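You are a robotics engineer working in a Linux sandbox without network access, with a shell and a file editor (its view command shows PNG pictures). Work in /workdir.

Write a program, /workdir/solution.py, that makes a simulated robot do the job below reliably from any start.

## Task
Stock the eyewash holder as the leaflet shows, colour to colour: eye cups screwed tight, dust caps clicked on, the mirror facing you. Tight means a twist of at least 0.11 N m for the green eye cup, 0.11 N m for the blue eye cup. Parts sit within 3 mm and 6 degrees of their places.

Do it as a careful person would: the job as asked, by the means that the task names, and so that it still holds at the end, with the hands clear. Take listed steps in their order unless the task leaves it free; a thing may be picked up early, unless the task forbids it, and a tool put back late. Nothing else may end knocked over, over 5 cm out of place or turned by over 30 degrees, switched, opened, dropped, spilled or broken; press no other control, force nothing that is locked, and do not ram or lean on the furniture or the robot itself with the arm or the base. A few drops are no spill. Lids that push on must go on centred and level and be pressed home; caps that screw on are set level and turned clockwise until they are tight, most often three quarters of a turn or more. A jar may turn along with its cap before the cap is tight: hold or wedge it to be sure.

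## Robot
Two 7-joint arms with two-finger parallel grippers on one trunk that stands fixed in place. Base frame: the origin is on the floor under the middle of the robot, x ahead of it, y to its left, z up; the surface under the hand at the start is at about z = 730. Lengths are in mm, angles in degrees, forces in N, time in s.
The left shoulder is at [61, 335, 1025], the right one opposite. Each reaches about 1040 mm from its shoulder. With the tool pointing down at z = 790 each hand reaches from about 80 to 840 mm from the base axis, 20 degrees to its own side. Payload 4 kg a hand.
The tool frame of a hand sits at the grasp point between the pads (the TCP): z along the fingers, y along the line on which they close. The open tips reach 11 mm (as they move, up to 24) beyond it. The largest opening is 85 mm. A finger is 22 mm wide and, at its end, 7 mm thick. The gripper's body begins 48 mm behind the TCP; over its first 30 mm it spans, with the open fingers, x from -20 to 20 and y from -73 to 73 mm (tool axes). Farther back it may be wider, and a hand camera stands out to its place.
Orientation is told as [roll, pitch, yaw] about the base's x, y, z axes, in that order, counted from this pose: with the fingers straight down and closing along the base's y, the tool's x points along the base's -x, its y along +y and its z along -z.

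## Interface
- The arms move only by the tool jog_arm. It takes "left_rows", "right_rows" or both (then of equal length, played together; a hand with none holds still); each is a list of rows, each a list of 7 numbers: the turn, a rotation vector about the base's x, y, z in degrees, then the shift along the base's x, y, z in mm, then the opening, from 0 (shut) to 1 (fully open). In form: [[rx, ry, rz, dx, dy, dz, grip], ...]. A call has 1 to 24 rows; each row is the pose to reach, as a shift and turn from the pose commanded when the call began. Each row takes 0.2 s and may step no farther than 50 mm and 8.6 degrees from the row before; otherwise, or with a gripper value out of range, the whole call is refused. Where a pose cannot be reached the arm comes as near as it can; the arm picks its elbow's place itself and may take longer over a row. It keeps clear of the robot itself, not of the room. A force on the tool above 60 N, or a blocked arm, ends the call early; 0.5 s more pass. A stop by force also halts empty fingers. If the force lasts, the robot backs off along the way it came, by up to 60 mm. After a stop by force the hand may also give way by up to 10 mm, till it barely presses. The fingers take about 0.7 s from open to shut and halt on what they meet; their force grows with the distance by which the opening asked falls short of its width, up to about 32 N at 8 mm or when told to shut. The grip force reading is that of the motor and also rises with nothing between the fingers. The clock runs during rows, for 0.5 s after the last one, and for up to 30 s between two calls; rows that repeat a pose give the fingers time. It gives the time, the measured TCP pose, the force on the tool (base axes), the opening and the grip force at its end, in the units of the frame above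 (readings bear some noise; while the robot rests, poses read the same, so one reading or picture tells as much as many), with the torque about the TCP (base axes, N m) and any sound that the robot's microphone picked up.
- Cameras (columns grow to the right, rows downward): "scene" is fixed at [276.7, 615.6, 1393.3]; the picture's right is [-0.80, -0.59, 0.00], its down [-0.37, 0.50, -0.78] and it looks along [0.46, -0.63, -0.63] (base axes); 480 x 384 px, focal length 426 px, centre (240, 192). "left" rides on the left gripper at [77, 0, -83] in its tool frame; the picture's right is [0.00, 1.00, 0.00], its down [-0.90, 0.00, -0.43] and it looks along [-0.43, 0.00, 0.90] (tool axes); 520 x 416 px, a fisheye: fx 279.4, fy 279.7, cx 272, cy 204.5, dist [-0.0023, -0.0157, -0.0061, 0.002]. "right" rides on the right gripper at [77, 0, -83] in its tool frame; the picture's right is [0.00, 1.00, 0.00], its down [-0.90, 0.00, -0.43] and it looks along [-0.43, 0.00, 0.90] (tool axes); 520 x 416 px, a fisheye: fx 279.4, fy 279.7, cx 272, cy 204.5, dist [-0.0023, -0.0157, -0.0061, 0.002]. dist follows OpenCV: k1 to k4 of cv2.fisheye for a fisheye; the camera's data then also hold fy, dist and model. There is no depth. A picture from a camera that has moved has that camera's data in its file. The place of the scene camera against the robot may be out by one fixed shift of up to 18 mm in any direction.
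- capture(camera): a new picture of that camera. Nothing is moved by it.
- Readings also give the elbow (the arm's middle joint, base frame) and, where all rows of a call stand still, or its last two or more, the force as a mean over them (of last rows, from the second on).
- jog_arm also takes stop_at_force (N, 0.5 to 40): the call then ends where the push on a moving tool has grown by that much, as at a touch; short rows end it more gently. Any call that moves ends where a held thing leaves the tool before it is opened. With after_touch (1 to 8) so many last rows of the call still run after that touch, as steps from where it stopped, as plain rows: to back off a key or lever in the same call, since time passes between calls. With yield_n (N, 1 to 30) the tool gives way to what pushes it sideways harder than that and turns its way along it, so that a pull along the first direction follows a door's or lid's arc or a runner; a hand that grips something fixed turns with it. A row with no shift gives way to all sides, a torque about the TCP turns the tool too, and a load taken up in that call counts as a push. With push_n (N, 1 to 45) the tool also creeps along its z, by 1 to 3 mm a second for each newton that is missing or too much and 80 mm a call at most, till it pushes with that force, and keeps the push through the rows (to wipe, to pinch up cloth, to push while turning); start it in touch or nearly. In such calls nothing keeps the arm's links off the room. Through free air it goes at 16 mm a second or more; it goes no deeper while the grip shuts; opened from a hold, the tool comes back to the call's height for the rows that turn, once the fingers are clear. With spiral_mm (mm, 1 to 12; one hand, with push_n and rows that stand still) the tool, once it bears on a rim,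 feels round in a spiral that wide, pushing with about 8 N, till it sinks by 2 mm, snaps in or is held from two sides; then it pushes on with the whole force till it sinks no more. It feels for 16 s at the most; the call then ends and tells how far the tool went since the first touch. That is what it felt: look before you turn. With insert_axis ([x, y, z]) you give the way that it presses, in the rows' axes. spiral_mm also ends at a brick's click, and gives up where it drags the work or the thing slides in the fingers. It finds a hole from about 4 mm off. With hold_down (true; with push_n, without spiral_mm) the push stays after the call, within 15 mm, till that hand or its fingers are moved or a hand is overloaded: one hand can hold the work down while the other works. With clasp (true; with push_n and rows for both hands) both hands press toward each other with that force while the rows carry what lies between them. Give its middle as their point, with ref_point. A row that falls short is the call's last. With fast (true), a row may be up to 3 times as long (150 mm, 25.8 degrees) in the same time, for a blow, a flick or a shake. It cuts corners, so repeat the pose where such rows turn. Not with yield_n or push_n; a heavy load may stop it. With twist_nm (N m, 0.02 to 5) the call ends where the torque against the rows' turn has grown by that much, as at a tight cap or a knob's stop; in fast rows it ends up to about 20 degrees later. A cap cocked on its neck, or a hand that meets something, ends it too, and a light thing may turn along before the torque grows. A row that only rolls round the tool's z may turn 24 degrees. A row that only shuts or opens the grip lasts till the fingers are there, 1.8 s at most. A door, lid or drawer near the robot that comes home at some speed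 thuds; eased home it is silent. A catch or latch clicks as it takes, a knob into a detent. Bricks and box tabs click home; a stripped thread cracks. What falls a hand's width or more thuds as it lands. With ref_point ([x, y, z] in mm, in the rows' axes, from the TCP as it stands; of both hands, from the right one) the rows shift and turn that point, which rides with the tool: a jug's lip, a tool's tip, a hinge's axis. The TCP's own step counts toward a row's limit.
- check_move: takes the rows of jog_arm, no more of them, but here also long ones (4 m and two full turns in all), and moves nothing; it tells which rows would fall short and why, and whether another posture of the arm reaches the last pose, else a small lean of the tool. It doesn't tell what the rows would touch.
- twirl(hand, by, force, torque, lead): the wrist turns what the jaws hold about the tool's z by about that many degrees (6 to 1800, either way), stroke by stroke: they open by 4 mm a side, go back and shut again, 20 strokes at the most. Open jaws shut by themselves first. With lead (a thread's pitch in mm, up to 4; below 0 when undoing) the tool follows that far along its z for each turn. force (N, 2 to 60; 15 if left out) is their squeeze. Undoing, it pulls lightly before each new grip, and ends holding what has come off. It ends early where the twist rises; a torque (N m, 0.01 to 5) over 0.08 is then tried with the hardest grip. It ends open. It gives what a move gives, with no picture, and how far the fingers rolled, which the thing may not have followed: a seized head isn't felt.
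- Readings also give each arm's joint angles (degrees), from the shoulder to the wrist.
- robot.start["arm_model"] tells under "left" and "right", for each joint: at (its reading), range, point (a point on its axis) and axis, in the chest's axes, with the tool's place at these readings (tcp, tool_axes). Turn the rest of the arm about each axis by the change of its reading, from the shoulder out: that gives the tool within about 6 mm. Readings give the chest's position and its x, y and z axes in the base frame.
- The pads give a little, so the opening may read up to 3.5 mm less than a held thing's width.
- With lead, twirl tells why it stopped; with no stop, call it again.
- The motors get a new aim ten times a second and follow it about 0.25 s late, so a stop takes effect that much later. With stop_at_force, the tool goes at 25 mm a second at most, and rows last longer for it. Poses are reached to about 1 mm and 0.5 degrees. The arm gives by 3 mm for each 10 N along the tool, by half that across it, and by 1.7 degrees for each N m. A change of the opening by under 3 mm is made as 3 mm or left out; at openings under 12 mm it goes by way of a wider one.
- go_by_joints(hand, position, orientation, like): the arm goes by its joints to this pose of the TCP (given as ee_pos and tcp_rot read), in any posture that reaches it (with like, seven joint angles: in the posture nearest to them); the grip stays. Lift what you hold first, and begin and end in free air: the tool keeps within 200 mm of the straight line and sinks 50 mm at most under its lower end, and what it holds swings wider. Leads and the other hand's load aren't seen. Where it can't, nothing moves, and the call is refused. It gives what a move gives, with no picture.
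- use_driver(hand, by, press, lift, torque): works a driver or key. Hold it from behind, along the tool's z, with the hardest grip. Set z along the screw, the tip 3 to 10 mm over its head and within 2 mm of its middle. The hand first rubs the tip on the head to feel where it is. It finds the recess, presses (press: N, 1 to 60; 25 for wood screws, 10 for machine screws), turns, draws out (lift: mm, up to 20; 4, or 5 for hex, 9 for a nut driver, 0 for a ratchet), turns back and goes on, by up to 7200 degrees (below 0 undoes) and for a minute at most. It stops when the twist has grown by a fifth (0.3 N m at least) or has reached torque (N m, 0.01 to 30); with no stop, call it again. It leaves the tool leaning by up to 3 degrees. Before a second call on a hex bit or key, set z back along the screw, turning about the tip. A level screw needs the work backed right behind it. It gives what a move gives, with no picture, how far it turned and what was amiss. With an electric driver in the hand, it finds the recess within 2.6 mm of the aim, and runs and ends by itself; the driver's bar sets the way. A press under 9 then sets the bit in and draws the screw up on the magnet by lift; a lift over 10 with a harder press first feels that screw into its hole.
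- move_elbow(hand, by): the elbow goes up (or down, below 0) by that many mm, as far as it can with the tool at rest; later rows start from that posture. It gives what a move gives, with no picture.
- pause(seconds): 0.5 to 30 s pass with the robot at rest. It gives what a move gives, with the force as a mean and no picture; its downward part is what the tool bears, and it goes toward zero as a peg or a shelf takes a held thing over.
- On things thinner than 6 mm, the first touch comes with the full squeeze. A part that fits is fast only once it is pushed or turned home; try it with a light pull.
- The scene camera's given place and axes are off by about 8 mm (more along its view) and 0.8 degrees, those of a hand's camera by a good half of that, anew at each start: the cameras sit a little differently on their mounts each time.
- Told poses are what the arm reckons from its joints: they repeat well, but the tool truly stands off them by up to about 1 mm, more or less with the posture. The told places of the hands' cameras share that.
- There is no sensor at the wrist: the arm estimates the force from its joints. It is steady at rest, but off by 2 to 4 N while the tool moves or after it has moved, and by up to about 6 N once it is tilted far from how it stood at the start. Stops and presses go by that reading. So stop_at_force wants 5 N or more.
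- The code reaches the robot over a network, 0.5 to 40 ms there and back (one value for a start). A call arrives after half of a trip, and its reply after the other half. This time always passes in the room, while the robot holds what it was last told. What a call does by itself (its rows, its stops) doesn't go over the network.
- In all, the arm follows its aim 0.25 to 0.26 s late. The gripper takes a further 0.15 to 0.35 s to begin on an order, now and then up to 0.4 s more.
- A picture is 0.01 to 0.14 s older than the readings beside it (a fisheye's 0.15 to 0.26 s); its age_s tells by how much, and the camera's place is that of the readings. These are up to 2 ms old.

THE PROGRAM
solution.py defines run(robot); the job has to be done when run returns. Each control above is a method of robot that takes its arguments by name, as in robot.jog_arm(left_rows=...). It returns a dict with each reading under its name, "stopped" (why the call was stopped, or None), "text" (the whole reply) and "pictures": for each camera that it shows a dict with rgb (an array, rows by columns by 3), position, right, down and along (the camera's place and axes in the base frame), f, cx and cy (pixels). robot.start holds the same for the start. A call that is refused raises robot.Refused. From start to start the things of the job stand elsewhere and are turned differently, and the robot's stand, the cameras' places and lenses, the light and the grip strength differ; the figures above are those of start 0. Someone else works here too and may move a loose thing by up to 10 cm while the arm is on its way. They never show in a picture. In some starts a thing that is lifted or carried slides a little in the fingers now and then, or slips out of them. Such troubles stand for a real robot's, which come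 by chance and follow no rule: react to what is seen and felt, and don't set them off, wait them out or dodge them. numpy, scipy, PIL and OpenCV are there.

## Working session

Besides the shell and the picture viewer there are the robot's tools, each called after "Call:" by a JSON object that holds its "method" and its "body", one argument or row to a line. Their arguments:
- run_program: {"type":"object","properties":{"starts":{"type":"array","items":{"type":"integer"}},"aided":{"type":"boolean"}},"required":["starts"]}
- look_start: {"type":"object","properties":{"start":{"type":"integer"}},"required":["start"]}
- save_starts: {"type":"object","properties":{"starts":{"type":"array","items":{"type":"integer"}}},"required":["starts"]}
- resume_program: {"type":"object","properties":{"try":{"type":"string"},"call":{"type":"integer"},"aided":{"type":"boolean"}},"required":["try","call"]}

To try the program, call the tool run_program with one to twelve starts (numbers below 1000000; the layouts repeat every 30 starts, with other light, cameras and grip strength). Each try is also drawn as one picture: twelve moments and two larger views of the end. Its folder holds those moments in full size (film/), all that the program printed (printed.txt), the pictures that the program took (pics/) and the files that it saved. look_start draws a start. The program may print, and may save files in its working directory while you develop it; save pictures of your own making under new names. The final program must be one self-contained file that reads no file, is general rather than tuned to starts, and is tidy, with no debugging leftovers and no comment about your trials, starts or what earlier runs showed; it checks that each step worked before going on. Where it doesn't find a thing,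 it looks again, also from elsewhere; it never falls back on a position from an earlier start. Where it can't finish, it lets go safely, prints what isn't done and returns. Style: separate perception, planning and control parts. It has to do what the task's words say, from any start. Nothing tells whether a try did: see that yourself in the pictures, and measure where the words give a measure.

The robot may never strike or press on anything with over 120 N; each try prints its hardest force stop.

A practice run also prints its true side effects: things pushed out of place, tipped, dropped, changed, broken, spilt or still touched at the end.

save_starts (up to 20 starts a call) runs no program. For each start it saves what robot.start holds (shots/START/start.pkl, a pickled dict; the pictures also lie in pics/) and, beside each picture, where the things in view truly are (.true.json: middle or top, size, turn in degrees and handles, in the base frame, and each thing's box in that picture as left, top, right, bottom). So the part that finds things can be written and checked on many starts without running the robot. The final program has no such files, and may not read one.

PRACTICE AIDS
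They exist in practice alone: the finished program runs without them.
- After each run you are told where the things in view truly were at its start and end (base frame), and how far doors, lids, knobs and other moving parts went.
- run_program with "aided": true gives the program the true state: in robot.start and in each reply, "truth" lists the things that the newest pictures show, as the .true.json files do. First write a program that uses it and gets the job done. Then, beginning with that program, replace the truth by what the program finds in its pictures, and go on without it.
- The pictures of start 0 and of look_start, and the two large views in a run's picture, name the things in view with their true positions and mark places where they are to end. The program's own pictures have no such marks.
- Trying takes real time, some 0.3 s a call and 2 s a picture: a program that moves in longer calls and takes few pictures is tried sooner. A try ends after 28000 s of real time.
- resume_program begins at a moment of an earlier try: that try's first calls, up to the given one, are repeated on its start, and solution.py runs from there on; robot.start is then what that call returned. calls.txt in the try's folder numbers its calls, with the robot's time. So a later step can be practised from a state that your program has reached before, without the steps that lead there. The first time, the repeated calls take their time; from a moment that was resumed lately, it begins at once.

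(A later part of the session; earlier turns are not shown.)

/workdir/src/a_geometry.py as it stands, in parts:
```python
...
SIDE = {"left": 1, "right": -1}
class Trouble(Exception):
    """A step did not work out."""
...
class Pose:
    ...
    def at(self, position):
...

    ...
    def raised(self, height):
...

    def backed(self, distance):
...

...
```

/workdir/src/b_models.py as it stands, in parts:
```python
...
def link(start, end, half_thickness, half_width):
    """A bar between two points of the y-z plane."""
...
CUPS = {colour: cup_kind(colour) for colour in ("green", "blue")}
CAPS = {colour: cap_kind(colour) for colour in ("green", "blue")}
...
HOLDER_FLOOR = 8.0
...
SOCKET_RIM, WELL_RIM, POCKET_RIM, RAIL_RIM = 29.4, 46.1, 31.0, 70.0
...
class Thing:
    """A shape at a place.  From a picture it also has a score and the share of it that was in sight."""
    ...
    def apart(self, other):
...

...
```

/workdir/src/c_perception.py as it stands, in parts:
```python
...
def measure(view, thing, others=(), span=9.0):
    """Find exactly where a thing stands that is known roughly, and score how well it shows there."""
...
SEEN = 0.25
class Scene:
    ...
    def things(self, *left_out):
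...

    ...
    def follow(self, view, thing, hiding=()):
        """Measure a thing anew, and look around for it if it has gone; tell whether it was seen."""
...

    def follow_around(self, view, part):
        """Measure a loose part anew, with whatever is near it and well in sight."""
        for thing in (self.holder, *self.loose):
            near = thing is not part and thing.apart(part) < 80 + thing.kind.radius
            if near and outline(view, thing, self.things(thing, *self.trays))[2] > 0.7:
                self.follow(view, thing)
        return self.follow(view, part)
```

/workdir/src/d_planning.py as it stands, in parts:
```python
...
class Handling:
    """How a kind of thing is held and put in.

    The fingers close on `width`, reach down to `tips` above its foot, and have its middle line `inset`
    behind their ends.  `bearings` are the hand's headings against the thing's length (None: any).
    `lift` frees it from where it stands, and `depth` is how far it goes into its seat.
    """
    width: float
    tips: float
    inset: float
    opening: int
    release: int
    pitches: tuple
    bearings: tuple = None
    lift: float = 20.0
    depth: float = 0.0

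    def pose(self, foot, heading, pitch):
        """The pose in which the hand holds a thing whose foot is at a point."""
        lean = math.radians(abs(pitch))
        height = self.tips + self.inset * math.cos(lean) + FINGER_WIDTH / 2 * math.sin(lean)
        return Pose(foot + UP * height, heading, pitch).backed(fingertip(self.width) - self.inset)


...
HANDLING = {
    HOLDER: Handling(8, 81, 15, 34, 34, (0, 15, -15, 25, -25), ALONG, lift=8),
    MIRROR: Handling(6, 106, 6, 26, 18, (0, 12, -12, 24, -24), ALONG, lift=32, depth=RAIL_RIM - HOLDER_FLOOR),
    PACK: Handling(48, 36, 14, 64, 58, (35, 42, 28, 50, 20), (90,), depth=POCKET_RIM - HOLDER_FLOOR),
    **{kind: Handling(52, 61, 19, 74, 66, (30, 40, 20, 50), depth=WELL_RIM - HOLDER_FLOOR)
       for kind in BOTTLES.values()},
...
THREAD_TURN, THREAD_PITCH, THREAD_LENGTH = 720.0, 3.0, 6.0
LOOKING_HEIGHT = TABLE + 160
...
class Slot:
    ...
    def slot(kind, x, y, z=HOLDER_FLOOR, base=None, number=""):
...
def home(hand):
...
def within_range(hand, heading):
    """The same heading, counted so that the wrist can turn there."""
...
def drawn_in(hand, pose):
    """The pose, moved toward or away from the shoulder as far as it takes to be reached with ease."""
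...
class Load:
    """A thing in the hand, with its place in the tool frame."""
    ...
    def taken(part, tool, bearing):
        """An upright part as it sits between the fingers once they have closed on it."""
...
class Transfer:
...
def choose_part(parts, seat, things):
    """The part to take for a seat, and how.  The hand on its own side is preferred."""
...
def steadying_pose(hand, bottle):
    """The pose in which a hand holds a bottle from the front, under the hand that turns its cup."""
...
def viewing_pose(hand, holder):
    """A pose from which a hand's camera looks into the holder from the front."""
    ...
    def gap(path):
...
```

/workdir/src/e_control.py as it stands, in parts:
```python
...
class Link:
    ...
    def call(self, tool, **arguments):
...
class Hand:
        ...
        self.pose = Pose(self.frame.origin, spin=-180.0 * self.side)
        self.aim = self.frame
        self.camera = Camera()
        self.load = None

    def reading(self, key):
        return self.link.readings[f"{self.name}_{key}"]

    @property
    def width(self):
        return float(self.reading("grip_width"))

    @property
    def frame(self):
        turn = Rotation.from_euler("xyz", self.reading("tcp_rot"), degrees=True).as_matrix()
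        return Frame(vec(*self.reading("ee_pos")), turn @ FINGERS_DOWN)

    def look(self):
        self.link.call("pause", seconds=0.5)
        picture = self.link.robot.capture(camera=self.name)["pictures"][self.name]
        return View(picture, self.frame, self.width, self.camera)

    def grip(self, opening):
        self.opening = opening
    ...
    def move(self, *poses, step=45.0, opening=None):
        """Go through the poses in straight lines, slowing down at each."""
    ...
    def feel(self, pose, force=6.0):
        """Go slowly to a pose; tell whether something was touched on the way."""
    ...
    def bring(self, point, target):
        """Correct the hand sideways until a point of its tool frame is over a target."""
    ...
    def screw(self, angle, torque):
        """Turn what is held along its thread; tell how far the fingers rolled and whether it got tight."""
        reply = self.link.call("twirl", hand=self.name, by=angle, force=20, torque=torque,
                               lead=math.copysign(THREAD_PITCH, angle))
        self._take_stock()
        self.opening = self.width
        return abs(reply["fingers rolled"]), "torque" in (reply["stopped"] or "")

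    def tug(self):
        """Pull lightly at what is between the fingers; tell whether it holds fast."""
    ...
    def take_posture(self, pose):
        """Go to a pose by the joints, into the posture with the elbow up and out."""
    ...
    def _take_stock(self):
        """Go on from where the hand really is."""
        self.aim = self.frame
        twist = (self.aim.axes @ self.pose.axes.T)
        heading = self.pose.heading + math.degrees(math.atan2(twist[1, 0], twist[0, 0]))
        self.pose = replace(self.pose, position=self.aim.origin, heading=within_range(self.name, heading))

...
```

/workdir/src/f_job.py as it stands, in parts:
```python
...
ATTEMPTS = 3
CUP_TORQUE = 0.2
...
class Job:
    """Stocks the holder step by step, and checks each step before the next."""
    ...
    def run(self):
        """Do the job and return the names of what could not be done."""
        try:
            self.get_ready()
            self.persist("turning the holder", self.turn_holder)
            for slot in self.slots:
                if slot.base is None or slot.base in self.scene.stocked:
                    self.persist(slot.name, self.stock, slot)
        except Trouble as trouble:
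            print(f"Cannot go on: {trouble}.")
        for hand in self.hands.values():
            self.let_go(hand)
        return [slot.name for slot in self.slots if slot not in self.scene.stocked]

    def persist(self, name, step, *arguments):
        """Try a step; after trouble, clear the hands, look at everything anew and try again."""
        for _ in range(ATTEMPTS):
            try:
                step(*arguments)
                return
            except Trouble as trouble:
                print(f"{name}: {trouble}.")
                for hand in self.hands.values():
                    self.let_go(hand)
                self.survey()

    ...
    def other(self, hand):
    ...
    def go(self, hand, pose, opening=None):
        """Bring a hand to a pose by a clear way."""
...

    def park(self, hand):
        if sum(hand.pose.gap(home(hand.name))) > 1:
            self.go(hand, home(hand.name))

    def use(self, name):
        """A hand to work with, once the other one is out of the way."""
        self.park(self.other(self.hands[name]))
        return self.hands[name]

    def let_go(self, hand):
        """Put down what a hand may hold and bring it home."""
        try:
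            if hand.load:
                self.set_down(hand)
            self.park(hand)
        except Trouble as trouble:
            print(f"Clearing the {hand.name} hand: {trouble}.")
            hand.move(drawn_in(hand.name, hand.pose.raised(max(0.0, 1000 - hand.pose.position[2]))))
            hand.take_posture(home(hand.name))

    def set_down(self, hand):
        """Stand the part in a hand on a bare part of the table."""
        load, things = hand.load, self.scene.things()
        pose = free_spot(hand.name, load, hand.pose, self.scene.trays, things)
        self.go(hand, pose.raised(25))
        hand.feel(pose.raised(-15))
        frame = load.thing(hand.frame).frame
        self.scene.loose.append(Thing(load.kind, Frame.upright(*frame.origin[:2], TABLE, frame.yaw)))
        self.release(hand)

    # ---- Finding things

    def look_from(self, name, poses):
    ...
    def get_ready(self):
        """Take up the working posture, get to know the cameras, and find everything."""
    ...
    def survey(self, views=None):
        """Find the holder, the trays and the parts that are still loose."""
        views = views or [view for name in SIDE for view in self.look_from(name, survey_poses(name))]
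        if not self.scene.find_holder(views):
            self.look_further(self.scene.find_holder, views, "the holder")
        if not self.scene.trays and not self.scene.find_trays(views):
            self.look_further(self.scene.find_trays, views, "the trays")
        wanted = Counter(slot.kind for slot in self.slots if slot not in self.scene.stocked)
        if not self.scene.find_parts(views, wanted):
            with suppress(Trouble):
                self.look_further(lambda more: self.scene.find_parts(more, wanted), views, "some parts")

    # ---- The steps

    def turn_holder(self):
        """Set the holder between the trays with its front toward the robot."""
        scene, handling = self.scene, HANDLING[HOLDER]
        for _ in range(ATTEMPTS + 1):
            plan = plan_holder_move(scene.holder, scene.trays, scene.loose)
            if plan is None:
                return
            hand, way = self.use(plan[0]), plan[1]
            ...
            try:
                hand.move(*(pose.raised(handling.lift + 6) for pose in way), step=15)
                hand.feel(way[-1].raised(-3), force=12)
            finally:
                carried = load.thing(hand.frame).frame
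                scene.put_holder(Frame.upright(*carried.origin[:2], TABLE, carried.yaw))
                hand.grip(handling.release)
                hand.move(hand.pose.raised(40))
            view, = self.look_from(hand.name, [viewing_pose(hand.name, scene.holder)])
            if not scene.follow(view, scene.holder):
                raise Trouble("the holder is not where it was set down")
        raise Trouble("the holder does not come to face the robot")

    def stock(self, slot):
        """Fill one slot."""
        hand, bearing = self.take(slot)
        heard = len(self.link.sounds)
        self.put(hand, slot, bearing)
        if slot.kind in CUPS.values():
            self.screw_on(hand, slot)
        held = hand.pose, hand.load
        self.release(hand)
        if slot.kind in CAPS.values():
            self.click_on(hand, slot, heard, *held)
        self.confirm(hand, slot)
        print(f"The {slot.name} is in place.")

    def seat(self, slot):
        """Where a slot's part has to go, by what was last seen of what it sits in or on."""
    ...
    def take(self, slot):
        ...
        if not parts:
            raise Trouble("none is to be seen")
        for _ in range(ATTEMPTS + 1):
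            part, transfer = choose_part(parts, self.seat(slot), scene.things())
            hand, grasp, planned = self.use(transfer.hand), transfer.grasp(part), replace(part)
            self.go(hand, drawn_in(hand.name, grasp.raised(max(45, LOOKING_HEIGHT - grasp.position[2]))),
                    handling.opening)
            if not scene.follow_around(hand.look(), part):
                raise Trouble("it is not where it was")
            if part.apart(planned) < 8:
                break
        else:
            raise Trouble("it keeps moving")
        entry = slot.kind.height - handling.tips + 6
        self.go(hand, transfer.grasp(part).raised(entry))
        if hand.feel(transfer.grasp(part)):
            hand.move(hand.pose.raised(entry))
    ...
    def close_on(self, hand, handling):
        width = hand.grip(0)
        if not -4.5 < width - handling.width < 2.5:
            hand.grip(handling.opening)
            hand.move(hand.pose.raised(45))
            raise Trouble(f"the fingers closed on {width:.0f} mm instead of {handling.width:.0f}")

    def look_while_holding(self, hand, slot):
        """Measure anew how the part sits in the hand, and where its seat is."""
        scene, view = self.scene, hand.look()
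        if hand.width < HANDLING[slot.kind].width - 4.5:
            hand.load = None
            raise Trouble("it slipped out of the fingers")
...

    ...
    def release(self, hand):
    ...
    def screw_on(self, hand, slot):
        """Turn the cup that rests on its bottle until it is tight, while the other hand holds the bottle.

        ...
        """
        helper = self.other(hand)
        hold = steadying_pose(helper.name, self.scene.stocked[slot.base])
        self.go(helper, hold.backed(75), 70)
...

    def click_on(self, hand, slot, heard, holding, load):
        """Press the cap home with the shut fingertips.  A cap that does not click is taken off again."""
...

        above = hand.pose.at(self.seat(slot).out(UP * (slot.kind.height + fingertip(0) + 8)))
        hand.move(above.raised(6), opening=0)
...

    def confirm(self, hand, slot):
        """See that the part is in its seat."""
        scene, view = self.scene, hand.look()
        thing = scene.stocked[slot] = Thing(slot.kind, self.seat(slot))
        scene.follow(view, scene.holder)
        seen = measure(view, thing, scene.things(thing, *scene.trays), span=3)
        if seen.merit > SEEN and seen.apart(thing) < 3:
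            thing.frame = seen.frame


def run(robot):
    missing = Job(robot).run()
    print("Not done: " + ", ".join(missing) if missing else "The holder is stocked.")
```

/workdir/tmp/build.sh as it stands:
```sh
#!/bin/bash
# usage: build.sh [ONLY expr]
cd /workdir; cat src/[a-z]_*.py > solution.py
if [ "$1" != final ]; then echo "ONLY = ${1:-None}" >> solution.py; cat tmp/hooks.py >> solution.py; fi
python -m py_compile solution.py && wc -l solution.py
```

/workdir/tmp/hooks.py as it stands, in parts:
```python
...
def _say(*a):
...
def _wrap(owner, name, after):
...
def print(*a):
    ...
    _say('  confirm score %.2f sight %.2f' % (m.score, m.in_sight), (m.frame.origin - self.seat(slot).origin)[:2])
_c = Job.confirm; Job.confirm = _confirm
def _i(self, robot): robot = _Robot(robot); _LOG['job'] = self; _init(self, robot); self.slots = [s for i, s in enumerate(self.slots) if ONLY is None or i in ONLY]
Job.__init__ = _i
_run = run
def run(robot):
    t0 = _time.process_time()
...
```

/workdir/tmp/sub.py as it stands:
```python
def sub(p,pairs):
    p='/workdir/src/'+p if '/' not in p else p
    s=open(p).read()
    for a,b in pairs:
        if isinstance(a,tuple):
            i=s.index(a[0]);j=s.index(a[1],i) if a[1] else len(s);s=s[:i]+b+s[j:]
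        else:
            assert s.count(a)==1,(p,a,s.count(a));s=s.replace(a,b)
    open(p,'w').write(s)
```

```bash
cd /workdir; python - <<'E'
import sys; sys.path.insert(0,'tmp')
from sub import sub
sub('d_planning.py',[
("""    `lift` frees it from where it stands, and `depth` is how far it goes into its seat.
""","""    `lift` frees it from where it stands, and `depth` is how far it goes into its seat.
    `squeeze` is the opening that is asked for while holding it: a carton only bears a light grip.
"""),
("""    depth: float = 0.0

""","""    depth: float = 0.0
    squeeze: float = 0.0

    def holds(self, width):
        \"\"\"Whether fingers that stand so far apart have the thing between them.\"\"\"
        return max(self.width - 4.5, self.squeeze + 1.3) < width < self.width + 2.5

"""),
("(90,), depth=POCKET_RIM - HOLDER_FLOOR),","(90,), depth=POCKET_RIM - HOLDER_FLOOR, squeeze=44.5),"),
])
sub('e_control.py',[
(("""        reply = self.link.call("twirl\"""","""    def tug"""),"""        rolled, stopped = 0.0, None
        for _ in range(4):
            if stopped or rolled > abs(angle) - 30:
                break
            reply = self.link.call("twirl", hand=self.name, by=math.copysign(abs(angle) - rolled, angle), force=20,
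                                   torque=torque, lead=math.copysign(THREAD_PITCH, angle))
            rolled, stopped = rolled + abs(reply["fingers rolled"]), reply["stopped"]
        self._take_stock()
        self.opening = self.width
        return rolled, "torque" in (stopped or "")

""")])
sub('c_perception.py',[
("SEEN = 0.25\n","SEEN, FAINT = 0.25, 0.12\n"),
("""        if seen.merit < SEEN + 0.1 and thing not in self.stocked.values():
""","""        stayed = seen.apart(thing) < 4 and min(seen.score, seen.in_sight) > FAINT
        if not stayed and seen.merit < SEEN + 0.1 and thing not in self.stocked.values():
"""),
("""        if seen.merit < SEEN:
            return False
        if thing is self.holder:""","""        if not stayed and seen.merit < SEEN:
            return False
        if thing is self.holder:""")])
sub('f_job.py',[
(("""        for _ in range(ATTEMPTS + 1):
            part, transfer = choose_part""","""    def look_while_holding"""),'''        for _ in range(ATTEMPTS + 1):
            part, transfer = choose_part(parts, self.seat(slot), scene.things())
            hand = self.use(transfer.hand)
            if self.reach_for(hand, part, transfer):
                break
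        else:
            raise Trouble("the fingers do not get around it")
        tool = hand.frame
        self.close_on(hand, handling)
        hand.load = Load.taken(part, tool, transfer.take)
        scene.loose.remove(part)
        hand.look()
        hand.move(hand.pose.raised(handling.lift), step=10)
        return hand, transfer.put

    def reach_for(self, hand, part, transfer):
        """Bring the open fingers around a part.  If it has been moved meanwhile, stay above and tell so."""
        scene, handling, planned = self.scene, HANDLING[part.kind], replace(part)
        grasp, entry = transfer.grasp(part), part.kind.height - handling.tips + 6
        self.go(hand, drawn_in(hand.name, grasp.raised(max(45, LOOKING_HEIGHT - grasp.position[2]))), handling.opening)
        if not scene.follow_around(hand.look(), part):
            raise Trouble("it is not where it was")
        if part.apart(planned) > 8:
            return False
        self.go(hand, transfer.grasp(part).raised(entry))
        blocked = hand.feel(transfer.grasp(part))
        seen = measure(hand.look(), part, scene.things(part, *scene.trays), span=3)
        if blocked or seen.score < FAINT:
            hand.move(hand.pose.raised(entry + 10))
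            return False
        part.frame = seen.frame
        hand.bring(np.zeros(3), transfer.grasp(part).position)
        return True

    def close_on(self, hand, handling):
        width = hand.grip(handling.squeeze)
        if not handling.holds(width):
            hand.grip(handling.opening)
            hand.move(hand.pose.raised(45))
            raise Trouble(f"the fingers closed on {width:.0f} mm instead of {handling.width:.0f}")

'''),
("        if hand.width < HANDLING[slot.kind].width - 4.5:\n","        if not HANDLING[slot.kind].holds(hand.width):\n"),
])
E
tmp/build.sh
```

```text
1898 solution.py
```

Call:
{"method": "run_program", "body": {
  "starts": [4,5],
  "aided": true
}}

```text
start 4: the program ran to its end; ended at 752 s after 488 calls; force stops 0; side effects: eye pink pod2 is still touched; picture: runs/025_start4/film.png
truly, at the start (base frame, mm): eyewash holder middle [672.0, -47.0, 786.0], turned -15.0 degrees; green eyewash bottle middle [831.0, 181.0, 795.0], turned 132.0 degrees; pink pod middle [595.0, 283.0, 775.0], turned -82.0 degrees; pink pod middle [588.0, 332.0, 775.0], turned -82.0 degrees; pink pod middle [644.0, 290.0, 775.0], turned -82.0 degrees; pink pod middle [637.0, 339.0, 775.0], turned -82.0 degrees; eye pad pack middle [698.0, 325.0, 765.0], turned -82.0 degrees; blue eyewash bottle middle [729.0, -253.0, 799.0], turned 113.0 degrees; yellow pod middle [547.0, -309.0, 775.0], turned -98.0 degrees; yellow pod middle [540.0, -359.0, 775.0], turned -98.0 degrees; yellow pod middle [597.0, -316.0, 775.0], turned -98.0 degrees; yellow pod middle [589.0, -366.0, 775.0], turned -98.0 degrees; eye pad pack middle [650.0, -353.0, 765.0], turned -98.0 degrees; mirror middle [756.0, 338.0, 793.0], turned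 -82.0 degrees; green eye cup middle [685.0, 225.0, 755.0], turned -82.0 degrees; green dust cap middle [612.0, 219.0, 743.0], turned -82.0 degrees
truly, at the end (base frame, mm): eyewash holder middle [583.0, -15.0, 786.0], turned -90.0 degrees; green eyewash bottle middle [599.0, 97.0, 803.0], turned 147.0 degrees; pink pod middle [537.0, 39.0, 779.0], turned -90.0 degrees; pink pod middle [588.0, 333.0, 775.0], turned -82.0 degrees; pink pod middle [560.0, -52.0, 970.0], turned -91.0 degrees; pink pod middle [638.0, 339.0, 775.0], turned -82.0 degrees; eye pad pack middle [698.0, 325.0, 765.0], turned -82.0 degrees; blue eyewash bottle middle [599.0, -127.0, 803.0], turned 122.0 degrees; yellow pod middle [577.0, 39.0, 779.0], turned -90.0 degrees; yellow pod middle [577.0, 3.0, 779.0], turned -90.0 degrees; yellow pod middle [577.0, -69.0, 779.0], turned -90.0 degrees; yellow pod middle [576.0, -33.0, 779.0], turned -90.0 degrees; eye pad pack middle [650.0, -353.0, 765.0], turned -98.0 degrees; mirror middle [627.0, -14.0, 797.0], turned -90.0 degrees; green eye cup middle [599.0, 97.0, 875.0], turned -73.0 degrees; green dust cap middle [599.0, 97.0, 896.0], turned -45.0 degrees
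pink pod 2: the left arm fell short.
Clearing the left hand: the left arm fell short.
Cannot go on: go_by_joints was refused: it found no way there; nothing moved.
Clearing the left hand: the left arm fell short.
; return r
  File "solution.py", line 1334, in call
    raise Trouble(f"{tool} was refused: {refusal}") from refusal
<run_path>.Trouble: go_by_joints was refused: it found no way there; nothing moved

time 752.1 cpu 37

start 5: the program ran to its end; ended at 944 s after 612 calls; force stops 0; side effects: none; picture: runs/025_start5/film.png
truly, at the start (base frame, mm): eyewash holder middle [606.0, -18.0, 786.0], turned 161.0 degrees; green eyewash bottle middle [724.0, 146.0, 795.0], turned -9.0 degrees; pink pod middle [518.0, 322.0, 775.0], turned -90.0 degrees; pink pod middle [518.0, 372.0, 775.0], turned -90.0 degrees; pink pod middle [568.0, 322.0, 775.0], turned -90.0 degrees; pink pod middle [568.0, 372.0, 775.0], turned -90.0 degrees; eye pad pack middle [626.0, 351.0, 765.0], turned -90.0 degrees; blue eyewash bottle middle [747.0, -219.0, 795.0], turned 77.0 degrees; yellow pod middle [464.0, -306.0, 775.0], turned -90.0 degrees; yellow pod middle [464.0, -356.0, 775.0], turned -90.0 degrees; yellow pod middle [514.0, -306.0, 775.0], turned -90.0 degrees; yellow pod middle [514.0, -356.0, 775.0], turned -90.0 degrees; eye pad pack middle [572.0, -334.0, 765.0], turned -90.0 degrees; mirror middle [682.0, 356.0, 793.0], turned -90.0 degrees; green eye cup middle [600.0, 253.0, 755.0], turned -90.0 degrees; green dust cap middle [526.0, 256.0, 743.0], turned -90.0 degrees
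truly, at the end (base frame, mm): eyewash holder middle [582.0, 4.0, 786.0], turned -90.0 degrees; green eyewash bottle middle [598.0, 116.0, 803.0], turned -9.0 degrees; pink pod middle [536.0, 58.0, 779.0], turned -89.0 degrees; pink pod middle [536.0, 21.0, 779.0], turned -90.0 degrees; pink pod middle [537.0, -51.0, 779.0], turned -89.0 degrees; pink pod middle [536.0, -15.0, 779.0], turned -90.0 degrees; eye pad pack middle [536.0, 115.0, 769.0], turned -90.0 degrees; blue eyewash bottle middle [600.0, -108.0, 803.0], turned 32.0 degrees; yellow pod middle [577.0, -50.0, 779.0], turned -89.0 degrees; yellow pod middle [576.0, -14.0, 779.0], turned -90.0 degrees; yellow pod middle [576.0, 58.0, 779.0], turned -89.0 degrees; yellow pod middle [576.0, 22.0, 779.0], turned -90.0 degrees; eye pad pack middle [538.0, -108.0, 769.0], turned -89.0 degrees; mirror middle [626.0, 5.0, 797.0], turned -90.0 degrees; green eye cup middle [598.0, 116.0, 875.0], turned -89.0 degrees; green dust cap middle [598.0, 116.0, 896.0], turned -53.0 degrees
green dust cap: the right hand finds no clear way.
Clearing the right hand: the right hand finds no clear way.
The holder is stocked.
time 944.0 cpu 45
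```

```bash
cd /workdir; grep left runs/025_start4/joints.txt | sed 's/\. / /g; s/\.\]/]/g; s/  */ /g; s/left //' | awk '$1>185' | awk '{k=$3 $4 $5; if (NR%1==0) print}' | awk 'BEGIN{p=0} {n=$1; if(n-p>2 || n>470) print; p=n}' | cut -c1-120
```

```text
186 jog [ 600 -127 811] [ -0 -58 -24] J [ 52 55 5 104 149 37 8] E [ 276 62 1267]
191 jog [ 601 -128 813] [ -1 -58 -24] J [ 52 55 5 104 149 38 8] E [ 276 63 1267]
200 jog [583 82 954] [-24 5 62] J [ 50 31 44 96 134 -46 -48] E [ 207 166 1383]
204 jog [612 218 781] [ 0 0 128] J [ 39 60 54 81 129 -65 -104] E [ 353 106 1228]
208 jog [612 217 760] [ 0 0 128] J [ 38 62 53 82 127 -63 -103] E [ 358 104 1217]
215 jog [612 216 780] [ 0 0 128] J [ 39 60 54 81 128 -65 -104] E [ 352 105 1228]
219 jog [601 96 944] [ -0 0 165] J [ 51 55 68 64 131 -89 -159] E [ 287 67 1263]
222 jog [601 96 927] [ -0 0 165] J [ 51 56 68 66 130 -87 -158] E [ 288 63 1257]
242 jog [ 519 330 1050] [ 0 15 -180] J [ 58 30 90 98 141 -72 -142] E [ 182 155 1388]
286 jog [757 337 909] [-0 -0 98] J [ 8 67 50 23 134 -97 -88] E [ 448 286 1183]
289 jog [759 338 883] [-0 -0 98] J [ 9 68 51 27 134 -94 -86] E [ 449 277 1176]
293 jog [759 336 865] [-0 -0 98] J [ 10 69 51 30 134 -91 -85] E [ 450 270 1172]
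300 jog [758 336 897] [-0 -0 98] J [ 8 68 51 25 134 -96 -87] E [ 448 280 1179]
305 jog [627 -15 942] [-0 -0 90] J [ 44 60 52 36 137 -95 -107] E [ 327 78 1230]
308 jog [627 -15 939] [-0 -0 90] J [ 45 60 52 37 137 -94 -106] E [ 327 77 1230]
318 jog [ 520 331 1050] [ 0 15 180] J [ 58 30 90 97 141 -72 -142] E [ 183 153 1386]
443 jog [590 281 889] [ -0 25 -172] J [ 55 46 73 111 111 -44 -137] E [ 245 86 1314]
446 jog [591 283 848] [ 0 25 -172] J [ 51 48 68 114 103 -40 -130] E [ 266 87 1299]
450 jog [590 282 806] [ 0 25 -172] J [ 48 52 62 115 93 -36 -122] E [ 289 85 1279]
457 jog [589 282 826] [ 0 25 -172] J [ 50 50 64 115 98 -38 -126] E [ 277 86 1290]
461 jog [531 40 843] [ -0 25 -180] J [ 83 60 78 106 108 -48 -161] E [ 113 -35 1227]
464 jog [531 39 839] [ -0 25 -180] J [ 83 61 77 106 108 -48 -161] E [ 114 -36 1225]
471 jog [639 289 890] [ 0 25 -172] J [ 49 52 74 102 109 -50 -138] E [ 285 84 1282]
474 jog [639 289 848] [ 0 25 -172] J [ 48 54 70 104 103 -46 -133] E [ 300 82 1265]
475 jog [640 288 806] [ 0 25 -172] J [ 46 58 66 106 96 -44 -128] E [ 318 79 1242]
478 jog [640 289 806] [ 0 25 -172] J [ 46 58 66 106 96 -44 -128] E [ 318 79 1242]
481 jog [640 289 826] [ 0 25 -172] J [ 46 56 68 105 99 -45 -130] E [ 310 81 1254]
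482 jog [ 535 -50 1004] [ -0 25 180] J [ 77 83 133 79 88 -108 -175] E [ 172 -73 1075]
483 jog [553 -51 995] [ -0 25 179] J [ 79 77 121 78 95 -98 -175] E [ 154 -71 1112]
484 jog [553 -51 999] [ -0 25 179] J [ 78 79 124 77 93 -100 -175] E [ 163 -71 1103]
485 jog [555 -53 997] [ -0 25 179] J [ 77 80 126 77 90 -102 -175] E [ 171 -70 1092]
486 jog [ 555 -53 1001] [ 0 25 179] J [ 78 78 123 77 93 -100 -175] E [ 163 -70 1109]
```

```bash
cd /workdir; grep -B12 -A8 "no clear way" runs/025_start5/log.txt | cut -c1-200 | head -50
```

```text
[168 t=313 v30]   grip left 0 -> 49.6
[170 t=403 v30] CALL twirl the twist at the wrist rose to the torque asked for None
[170 t=403 v30]   screw (721.0, True) [ 600.  -107.4  894.4]
[171 t=405 v30]   grip right 0 -> 34.7
[172 t=406 v30]   feel right True target [ 600.  -107.4  906.4] at [ 600.2 -107.2  896.2] F [-0.8, -1.0, -2.1]
[173 t=407 v30]   feel right False target [ 600.  -107.4  894.4] at [ 600.2 -107.2  895.3] F [-0.8, -1.2, 1.1]
[174 t=408 v30]   grip left 70 -> 70.4
[176 t=412 v30]   grip right 48 -> 47.7
[179 t=414 v31]   follow holder True score 0.37 sight 0.87 [581.9   3.8 730. ] d [ 0.3 -0.6] yaw -89.5
[179 t=414 v31]   confirm score 0.55 sight 0.93 [-1.2  0.6]
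[179 t=414 v31] PRINT The blue eye cup is in place.
[179 t=414 v31] choose green dust cap [526.7 256.2 734. ] Transfer(hand='left', pitch=0, take=30, put=75, cost=7.883607124049451)
[179 t=414 v31] PRINT green dust cap: the right hand finds no clear way.
[181 t=422 v31] PRINT Clearing the right hand: the right hand finds no clear way.
[201 t=452 v37] survey [('holder', [582.0, 5.0], -89, 1.0), ('green bottle', [599.0, 116.0], -89, 1.0), ('blue bottle', [601.0, -107.0], -89, 1.0), ('green eye cup', [598.0, 116.0], -89, 1.0), ('blue 
[201 t=452 v37] choose green dust cap [526.7 256.2 734. ] Transfer(hand='left', pitch=0, take=30, put=75, cost=7.883672640436133)
[204 t=458 v38]   follow pink pod True score 0.62 sight 0.88 [567.8 321.8 734. ] d [-1.1 -0.5] yaw -89.7
[204 t=458 v38]   follow pink pod True score 0.48 sight 0.71 [518.1 371.  734. ] d [-0.2 -1.3] yaw -89.7
[204 t=458 v38]   follow pink pod True score 0.57 sight 1.00 [518.2 321.4 734. ] d [-0.6 -0. ] yaw -89.7
[204 t=458 v38]   follow green dust cap True score 0.74 sight 1.00 [526.6 256.2 734. ] d [-0.1 -0.1] yaw -89.7
[206 t=461 v38]   feel left False target [526.6 256.2 759.4] at [526.7 255.8 759.8] F [-0.7, 0.4, 2.5]
[209 t=463 v39]   bring miss [-0.2 -0.1] cmd-meas [-0.3  0.1 -0.2]
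```

```bash
cd /workdir; grep right runs/025_start5/joints.txt | sed 's/\. / /g; s/\.\]/]/g; s/  */ /g' | awk '$1>160 && $1<183' | cut -c1-120; grep -h " twi " runs/025*/joints.txt | sed 's/\. / /g; s/\.\]/]/g; s/  */ /g'; grep left runs/025_start5/joints.txt | sed 's/\. / /g; s/\.\]/]/g; s/  */ /g' | awk '$1>160 && $1<204' | cut -c1-120
```

```text
161 jog right [ 600 -107 909] [ 0 0 -164] J [ 52 59 73 69 126 -87 -154] E [ 291 -50 1238]
162 jog right [ 600 -107 909] [ 0 0 -164] J [ 52 59 73 69 126 -87 -154] E [ 291 -50 1238]
163 jog right [ 600 -108 900] [ 0 0 -164] J [ 52 59 72 69 125 -86 -153] E [ 292 -49 1235]
169 twi right [ 600 -107 894] [ 0 0 -165] J [ 52 59 70 70 126 -84 -154] E [ 291 -51 1239]
170 twi right [ 600 -107 894] [-0 -0 14] J [ 27 44 8 69 174 -67 -5] E [ 325 -203 1326]
171 jog right [ 600 -107 894] [-0 -0 14] J [ 27 44 8 69 174 -67 -5] E [ 325 -203 1326]
172 jog right [ 600 -107 896] [ 0 0 14] J [ 28 44 10 68 172 -68 -4] E [ 324 -199 1325]
173 jog right [ 600 -107 895] [ 0 0 14] J [ 28 44 12 68 171 -68 -3] E [ 323 -194 1324]
176 jog right [ 600 -108 895] [ 0 0 14] J [ 28 44 12 69 171 -68 -3] E [ 323 -194 1324]
177 jog right [ 600 -108 945] [ 0 0 14] J [ 35 43 27 64 161 -77 3] E [ 301 -168 1330]
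182 jog right [ 600 -108 1000] [ 0 0 14] J [ 36 42 32 57 159 -86 4] E [ 292 -167 1335]
143 twi left [599 96 897] [-0 1 43] J [ 8 49 -31 66 24 71 99] E [ 371 290 1305]
187 twi right [ 599 -126 895] [ -0 -1 -174] J [ 16 45 -9 69 6 68 -18] E [ 345 -254 1325]
130 twi left [598 116 894] [ 0 -0 44] J [ 3 50 -40 69 31 72 94] E [ 379 320 1299]
169 twi right [ 600 -107 894] [ 0 0 -165] J [ 52 59 70 70 126 -84 -154] E [ 291 -51 1239]
170 twi right [ 600 -107 894] [-0 -0 14] J [ 27 44 8 69 174 -67 -5] E [ 325 -203 1326]
164 jog left [536 33 907] [-38 -28 42] J [ 34 28 -10 122 124 25 -10] E [ 229 224 1395]
165 jog left [542 -82 852] [ 0 -58 -25] J [ 48 46 -4 118 145 46 14] E [ 266 108 1317]
166 jog left [542 -80 850] [ 0 -58 -25] J [ 47 46 -5 118 147 46 13] E [ 270 110 1316]
167 jog left [ 600 -107 809] [ 0 -58 -25] J [ 42 55 -7 106 148 43 18] E [ 317 103 1268]
168 jog left [ 599 -108 810] [ 0 -58 -26] J [ 42 55 -7 106 148 43 18] E [ 317 103 1269]
174 jog left [ 600 -108 811] [ 0 -58 -26] J [ 42 54 -7 106 148 43 18] E [ 317 104 1270]
175 jog left [542 -81 851] [ 0 -58 -26] J [ 44 47 -9 118 146 48 17] E [ 282 121 1315]
180 jog left [526 215 996] [-21 17 120] J [-13 13 -36 111 24 34 20] E [ 149 358 1435]
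181 jog left [ 520 330 1051] [ -0 15 -180] J [-20 12 -25 95 7 59 -6] E [ 140 365 1436]
184 jog left [ 580 50 1041] [ -0 20 180] J [ 19 30 -25 74 27 65 -48] E [ 257 267 1391]
187 jog left [ 690 270 1020] [ -0 32 180] J [ -8 28 -24 87 27 38 -27] E [ 250 364 1399]
190 jog left [ 520 329 1050] [ -0 15 180] J [-24 13 -31 95 9 59 -8] E [ 141 374 1435]
202 jog left [527 255 890] [ -0 0 120] J [-16 37 -39 94 27 58 28] E [ 301 404 1362]
```

```bash
cd /workdir; python - <<'E'
import sys; sys.path.insert(0,'tmp')
from sub import sub
sub('e_control.py',[
("""    @property
    def frame(self):
        turn =""","""    @property
    def flipped(self):
        \"\"\"Whether the wrist has gone through its stretched pose, so that it bends the wrong way.\"\"\"
        return self.reading("joint angles")[5] < 0

    @property
    def frame(self):
        turn ="""),
("""        rolled, stopped = 0.0, None
""","""        rolled, stopped, wrist = 0.0, None, self.reading("joint angles")[6]
"""),
("""        self._take_stock()
        self.opening = self.width
        return rolled""","""        turned = (wrist - self.reading("joint angles")[6]) * self.side
        self.pose = replace(self.pose, heading=self.pose.heading + turned)
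        self._take_stock()
        self.opening = self.width
        return rolled"""),
("heading=within_range(self.name, heading))","heading=heading)"),
])
sub('f_job.py',[
(("""        try:
            self.get_ready()""","""    def persist"""),'''        try:
            self.get_ready()
            self.persist("turning the holder", self.turn_holder)
            for _ in range(2):
                for slot in self.missing():
                    if slot.base is None or slot.base in self.scene.stocked:
                        self.persist(slot.name, self.stock, slot)
                self.inspect()
                if not self.missing():
                    break
                self.survey()
        except Trouble as trouble:
            print(f"Cannot go on: {trouble}.")
        for hand in self.hands.values():
            self.let_go(hand)
        return [slot.name for slot in self.missing()]

    def missing(self):
        return [slot for slot in self.slots if slot not in self.scene.stocked]

'''),
(("""    def park(self""","""    def set_down"""),'''    def park(self, hand):
        """Bring a hand home, in the working posture."""
        if sum(hand.pose.gap(home(hand.name))) > 1:
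            self.go(hand, home(hand.name))
        if hand.flipped:
            hand.take_posture(home(hand.name))

    def use(self, name):
        """A hand to work with, once the other one is out of the way."""
        hand = self.hands[name]
        self.park(self.other(hand))
        if hand.flipped:
            self.park(hand)
        return hand

    def let_go(self, hand):
        """Put down what a hand may hold and bring it home; if it is stuck, go home by the joints first."""
        for _ in range(ATTEMPTS):
            try:
                if hand.load:
                    self.set_down(hand)
                self.park(hand)
                return
            except Trouble as trouble:
                print(f"Clearing the {hand.name} hand: {trouble}.")
            with suppress(Trouble):
                hand.move(drawn_in(hand.name, hand.pose.raised(max(0.0, 1020 - hand.pose.position[2]))))
            with suppress(Trouble):
                hand.take_posture(home(hand.name))

'''),
("""        wanted = Counter(slot.kind for slot in self.slots if slot not in self.scene.stocked)
""","""        wanted = Counter(slot.kind for slot in self.missing())
"""),
("""    # ---- The steps
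""",'''    def view_holder(self, name):
        """A view into the holder from the front."""
        view, = self.look_from(name, [viewing_pose(name, self.scene.holder)])
        if not self.scene.follow(view, self.scene.holder):
            raise Trouble("the holder is not where it was")
        return view

    # ---- The steps
'''),
("""            view, = self.look_from(hand.name, [viewing_pose(hand.name, scene.holder)])
            if not scene.follow(view, scene.holder):
                raise Trouble("the holder is not where it was set down")
""","""            self.view_holder(hand.name)
"""),
("""        if slot.kind in CUPS.values():
            self.screw_on(hand, slot)
        held = hand.pose, hand.load
        self.release(hand)
        if slot.kind in CAPS.values():
            self.click_on(hand, slot, heard, *held)
""","""        if slot.kind in CUPS.values():
            self.screw_on(hand, slot)
        elif slot.kind in CAPS.values():
            self.click_on(hand, slot, heard)
        else:
            self.release(hand)
"""),
(("""        helper = self.other(hand)
        hold =""","""    def click_on"""),'''        helper, heading = self.other(hand), hand.pose.heading
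        hold = steadying_pose(helper.name, self.scene.stocked[slot.base])
        self.go(helper, hold.backed(75), 70)
        try:
            helper.move(hold, step=15)
            helper.grip(0)
            rolled, tight = hand.screw(1.6 * THREAD_TURN, CUP_TORQUE)
            tight = tight and rolled > 0.8 * THREAD_TURN and hand.tug()
            if not tight:
                hand.screw(-rolled - 90, 2 * CUP_TORQUE)
                hand.grip(0)
                hand.feel(hand.pose.raised(25))
        finally:
            helper.grip(70)
            helper.move(hold.backed(75), step=15)
        self.park(helper)
        if tight:
            self.release(hand)
        hand.move(replace(hand.pose, heading=heading))
        if not tight:
            raise Trouble("it does not screw tight")

'''),
("    def click_on(self, hand, slot, heard, holding, load):","    def click_on(self, hand, slot, heard):"),
("""        above = hand.pose.at(self.seat""","""        holding, load = hand.pose, hand.load
        self.release(hand)
        above = hand.pose.at(self.seat"""),
(("""    def confirm(self""","""def run(robot)"""),'''    def confirm(self, hand, slot):
        """See that the part is in its seat, if need be from a second place."""
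        scene, view = self.scene, hand.look()
        thing = scene.stocked[slot] = Thing(slot.kind, self.seat(slot))
        scene.follow(view, scene.holder)
        if not (scene.follow(view, thing) or scene.follow(self.view_holder(hand.name), thing)):
            del scene.stocked[slot]
            raise Trouble("it is not to be seen in its place")

    def inspect(self):
        """Look the holder over with both cameras, and strike off what is no longer in it."""
        views = [self.view_holder(name) for name in SIDE]
        for slot, thing in list(self.scene.stocked.items()):
            if all(self.scene.misses(view, thing) for view in views):
                print(f"The {slot.name} is gone.")
                del self.scene.stocked[slot]


'''),
])
sub('c_perception.py',[
("""    def follow_around(self""",'''    def misses(self, view, thing):
        """Whether a view should show a thing well, and does not."""
        seen = measure(view, thing, self.things(thing, *self.trays), span=3)
        return seen.in_sight > 0.4 and seen.score < FAINT / 2

    def follow_around(self''')])
sub('/workdir/tmp/hooks.py',[
("_c = Job.confirm; Job.confirm = _confirm\n","""_wrap(Scene, 'misses', lambda r, sc, v, t: (lambda m: _say('  inspect', t.kind.name, 'score %.2f sight %.2f' % (m.score, m.in_sight), r))(measure(v, t, sc.things(t, *sc.trays), span=3)))
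_wrap(Hand, 'take_posture', lambda r, h, p: _say('  posture', h.name))
""")])
E
tmp/build.sh
```

```text
1949 solution.py
```

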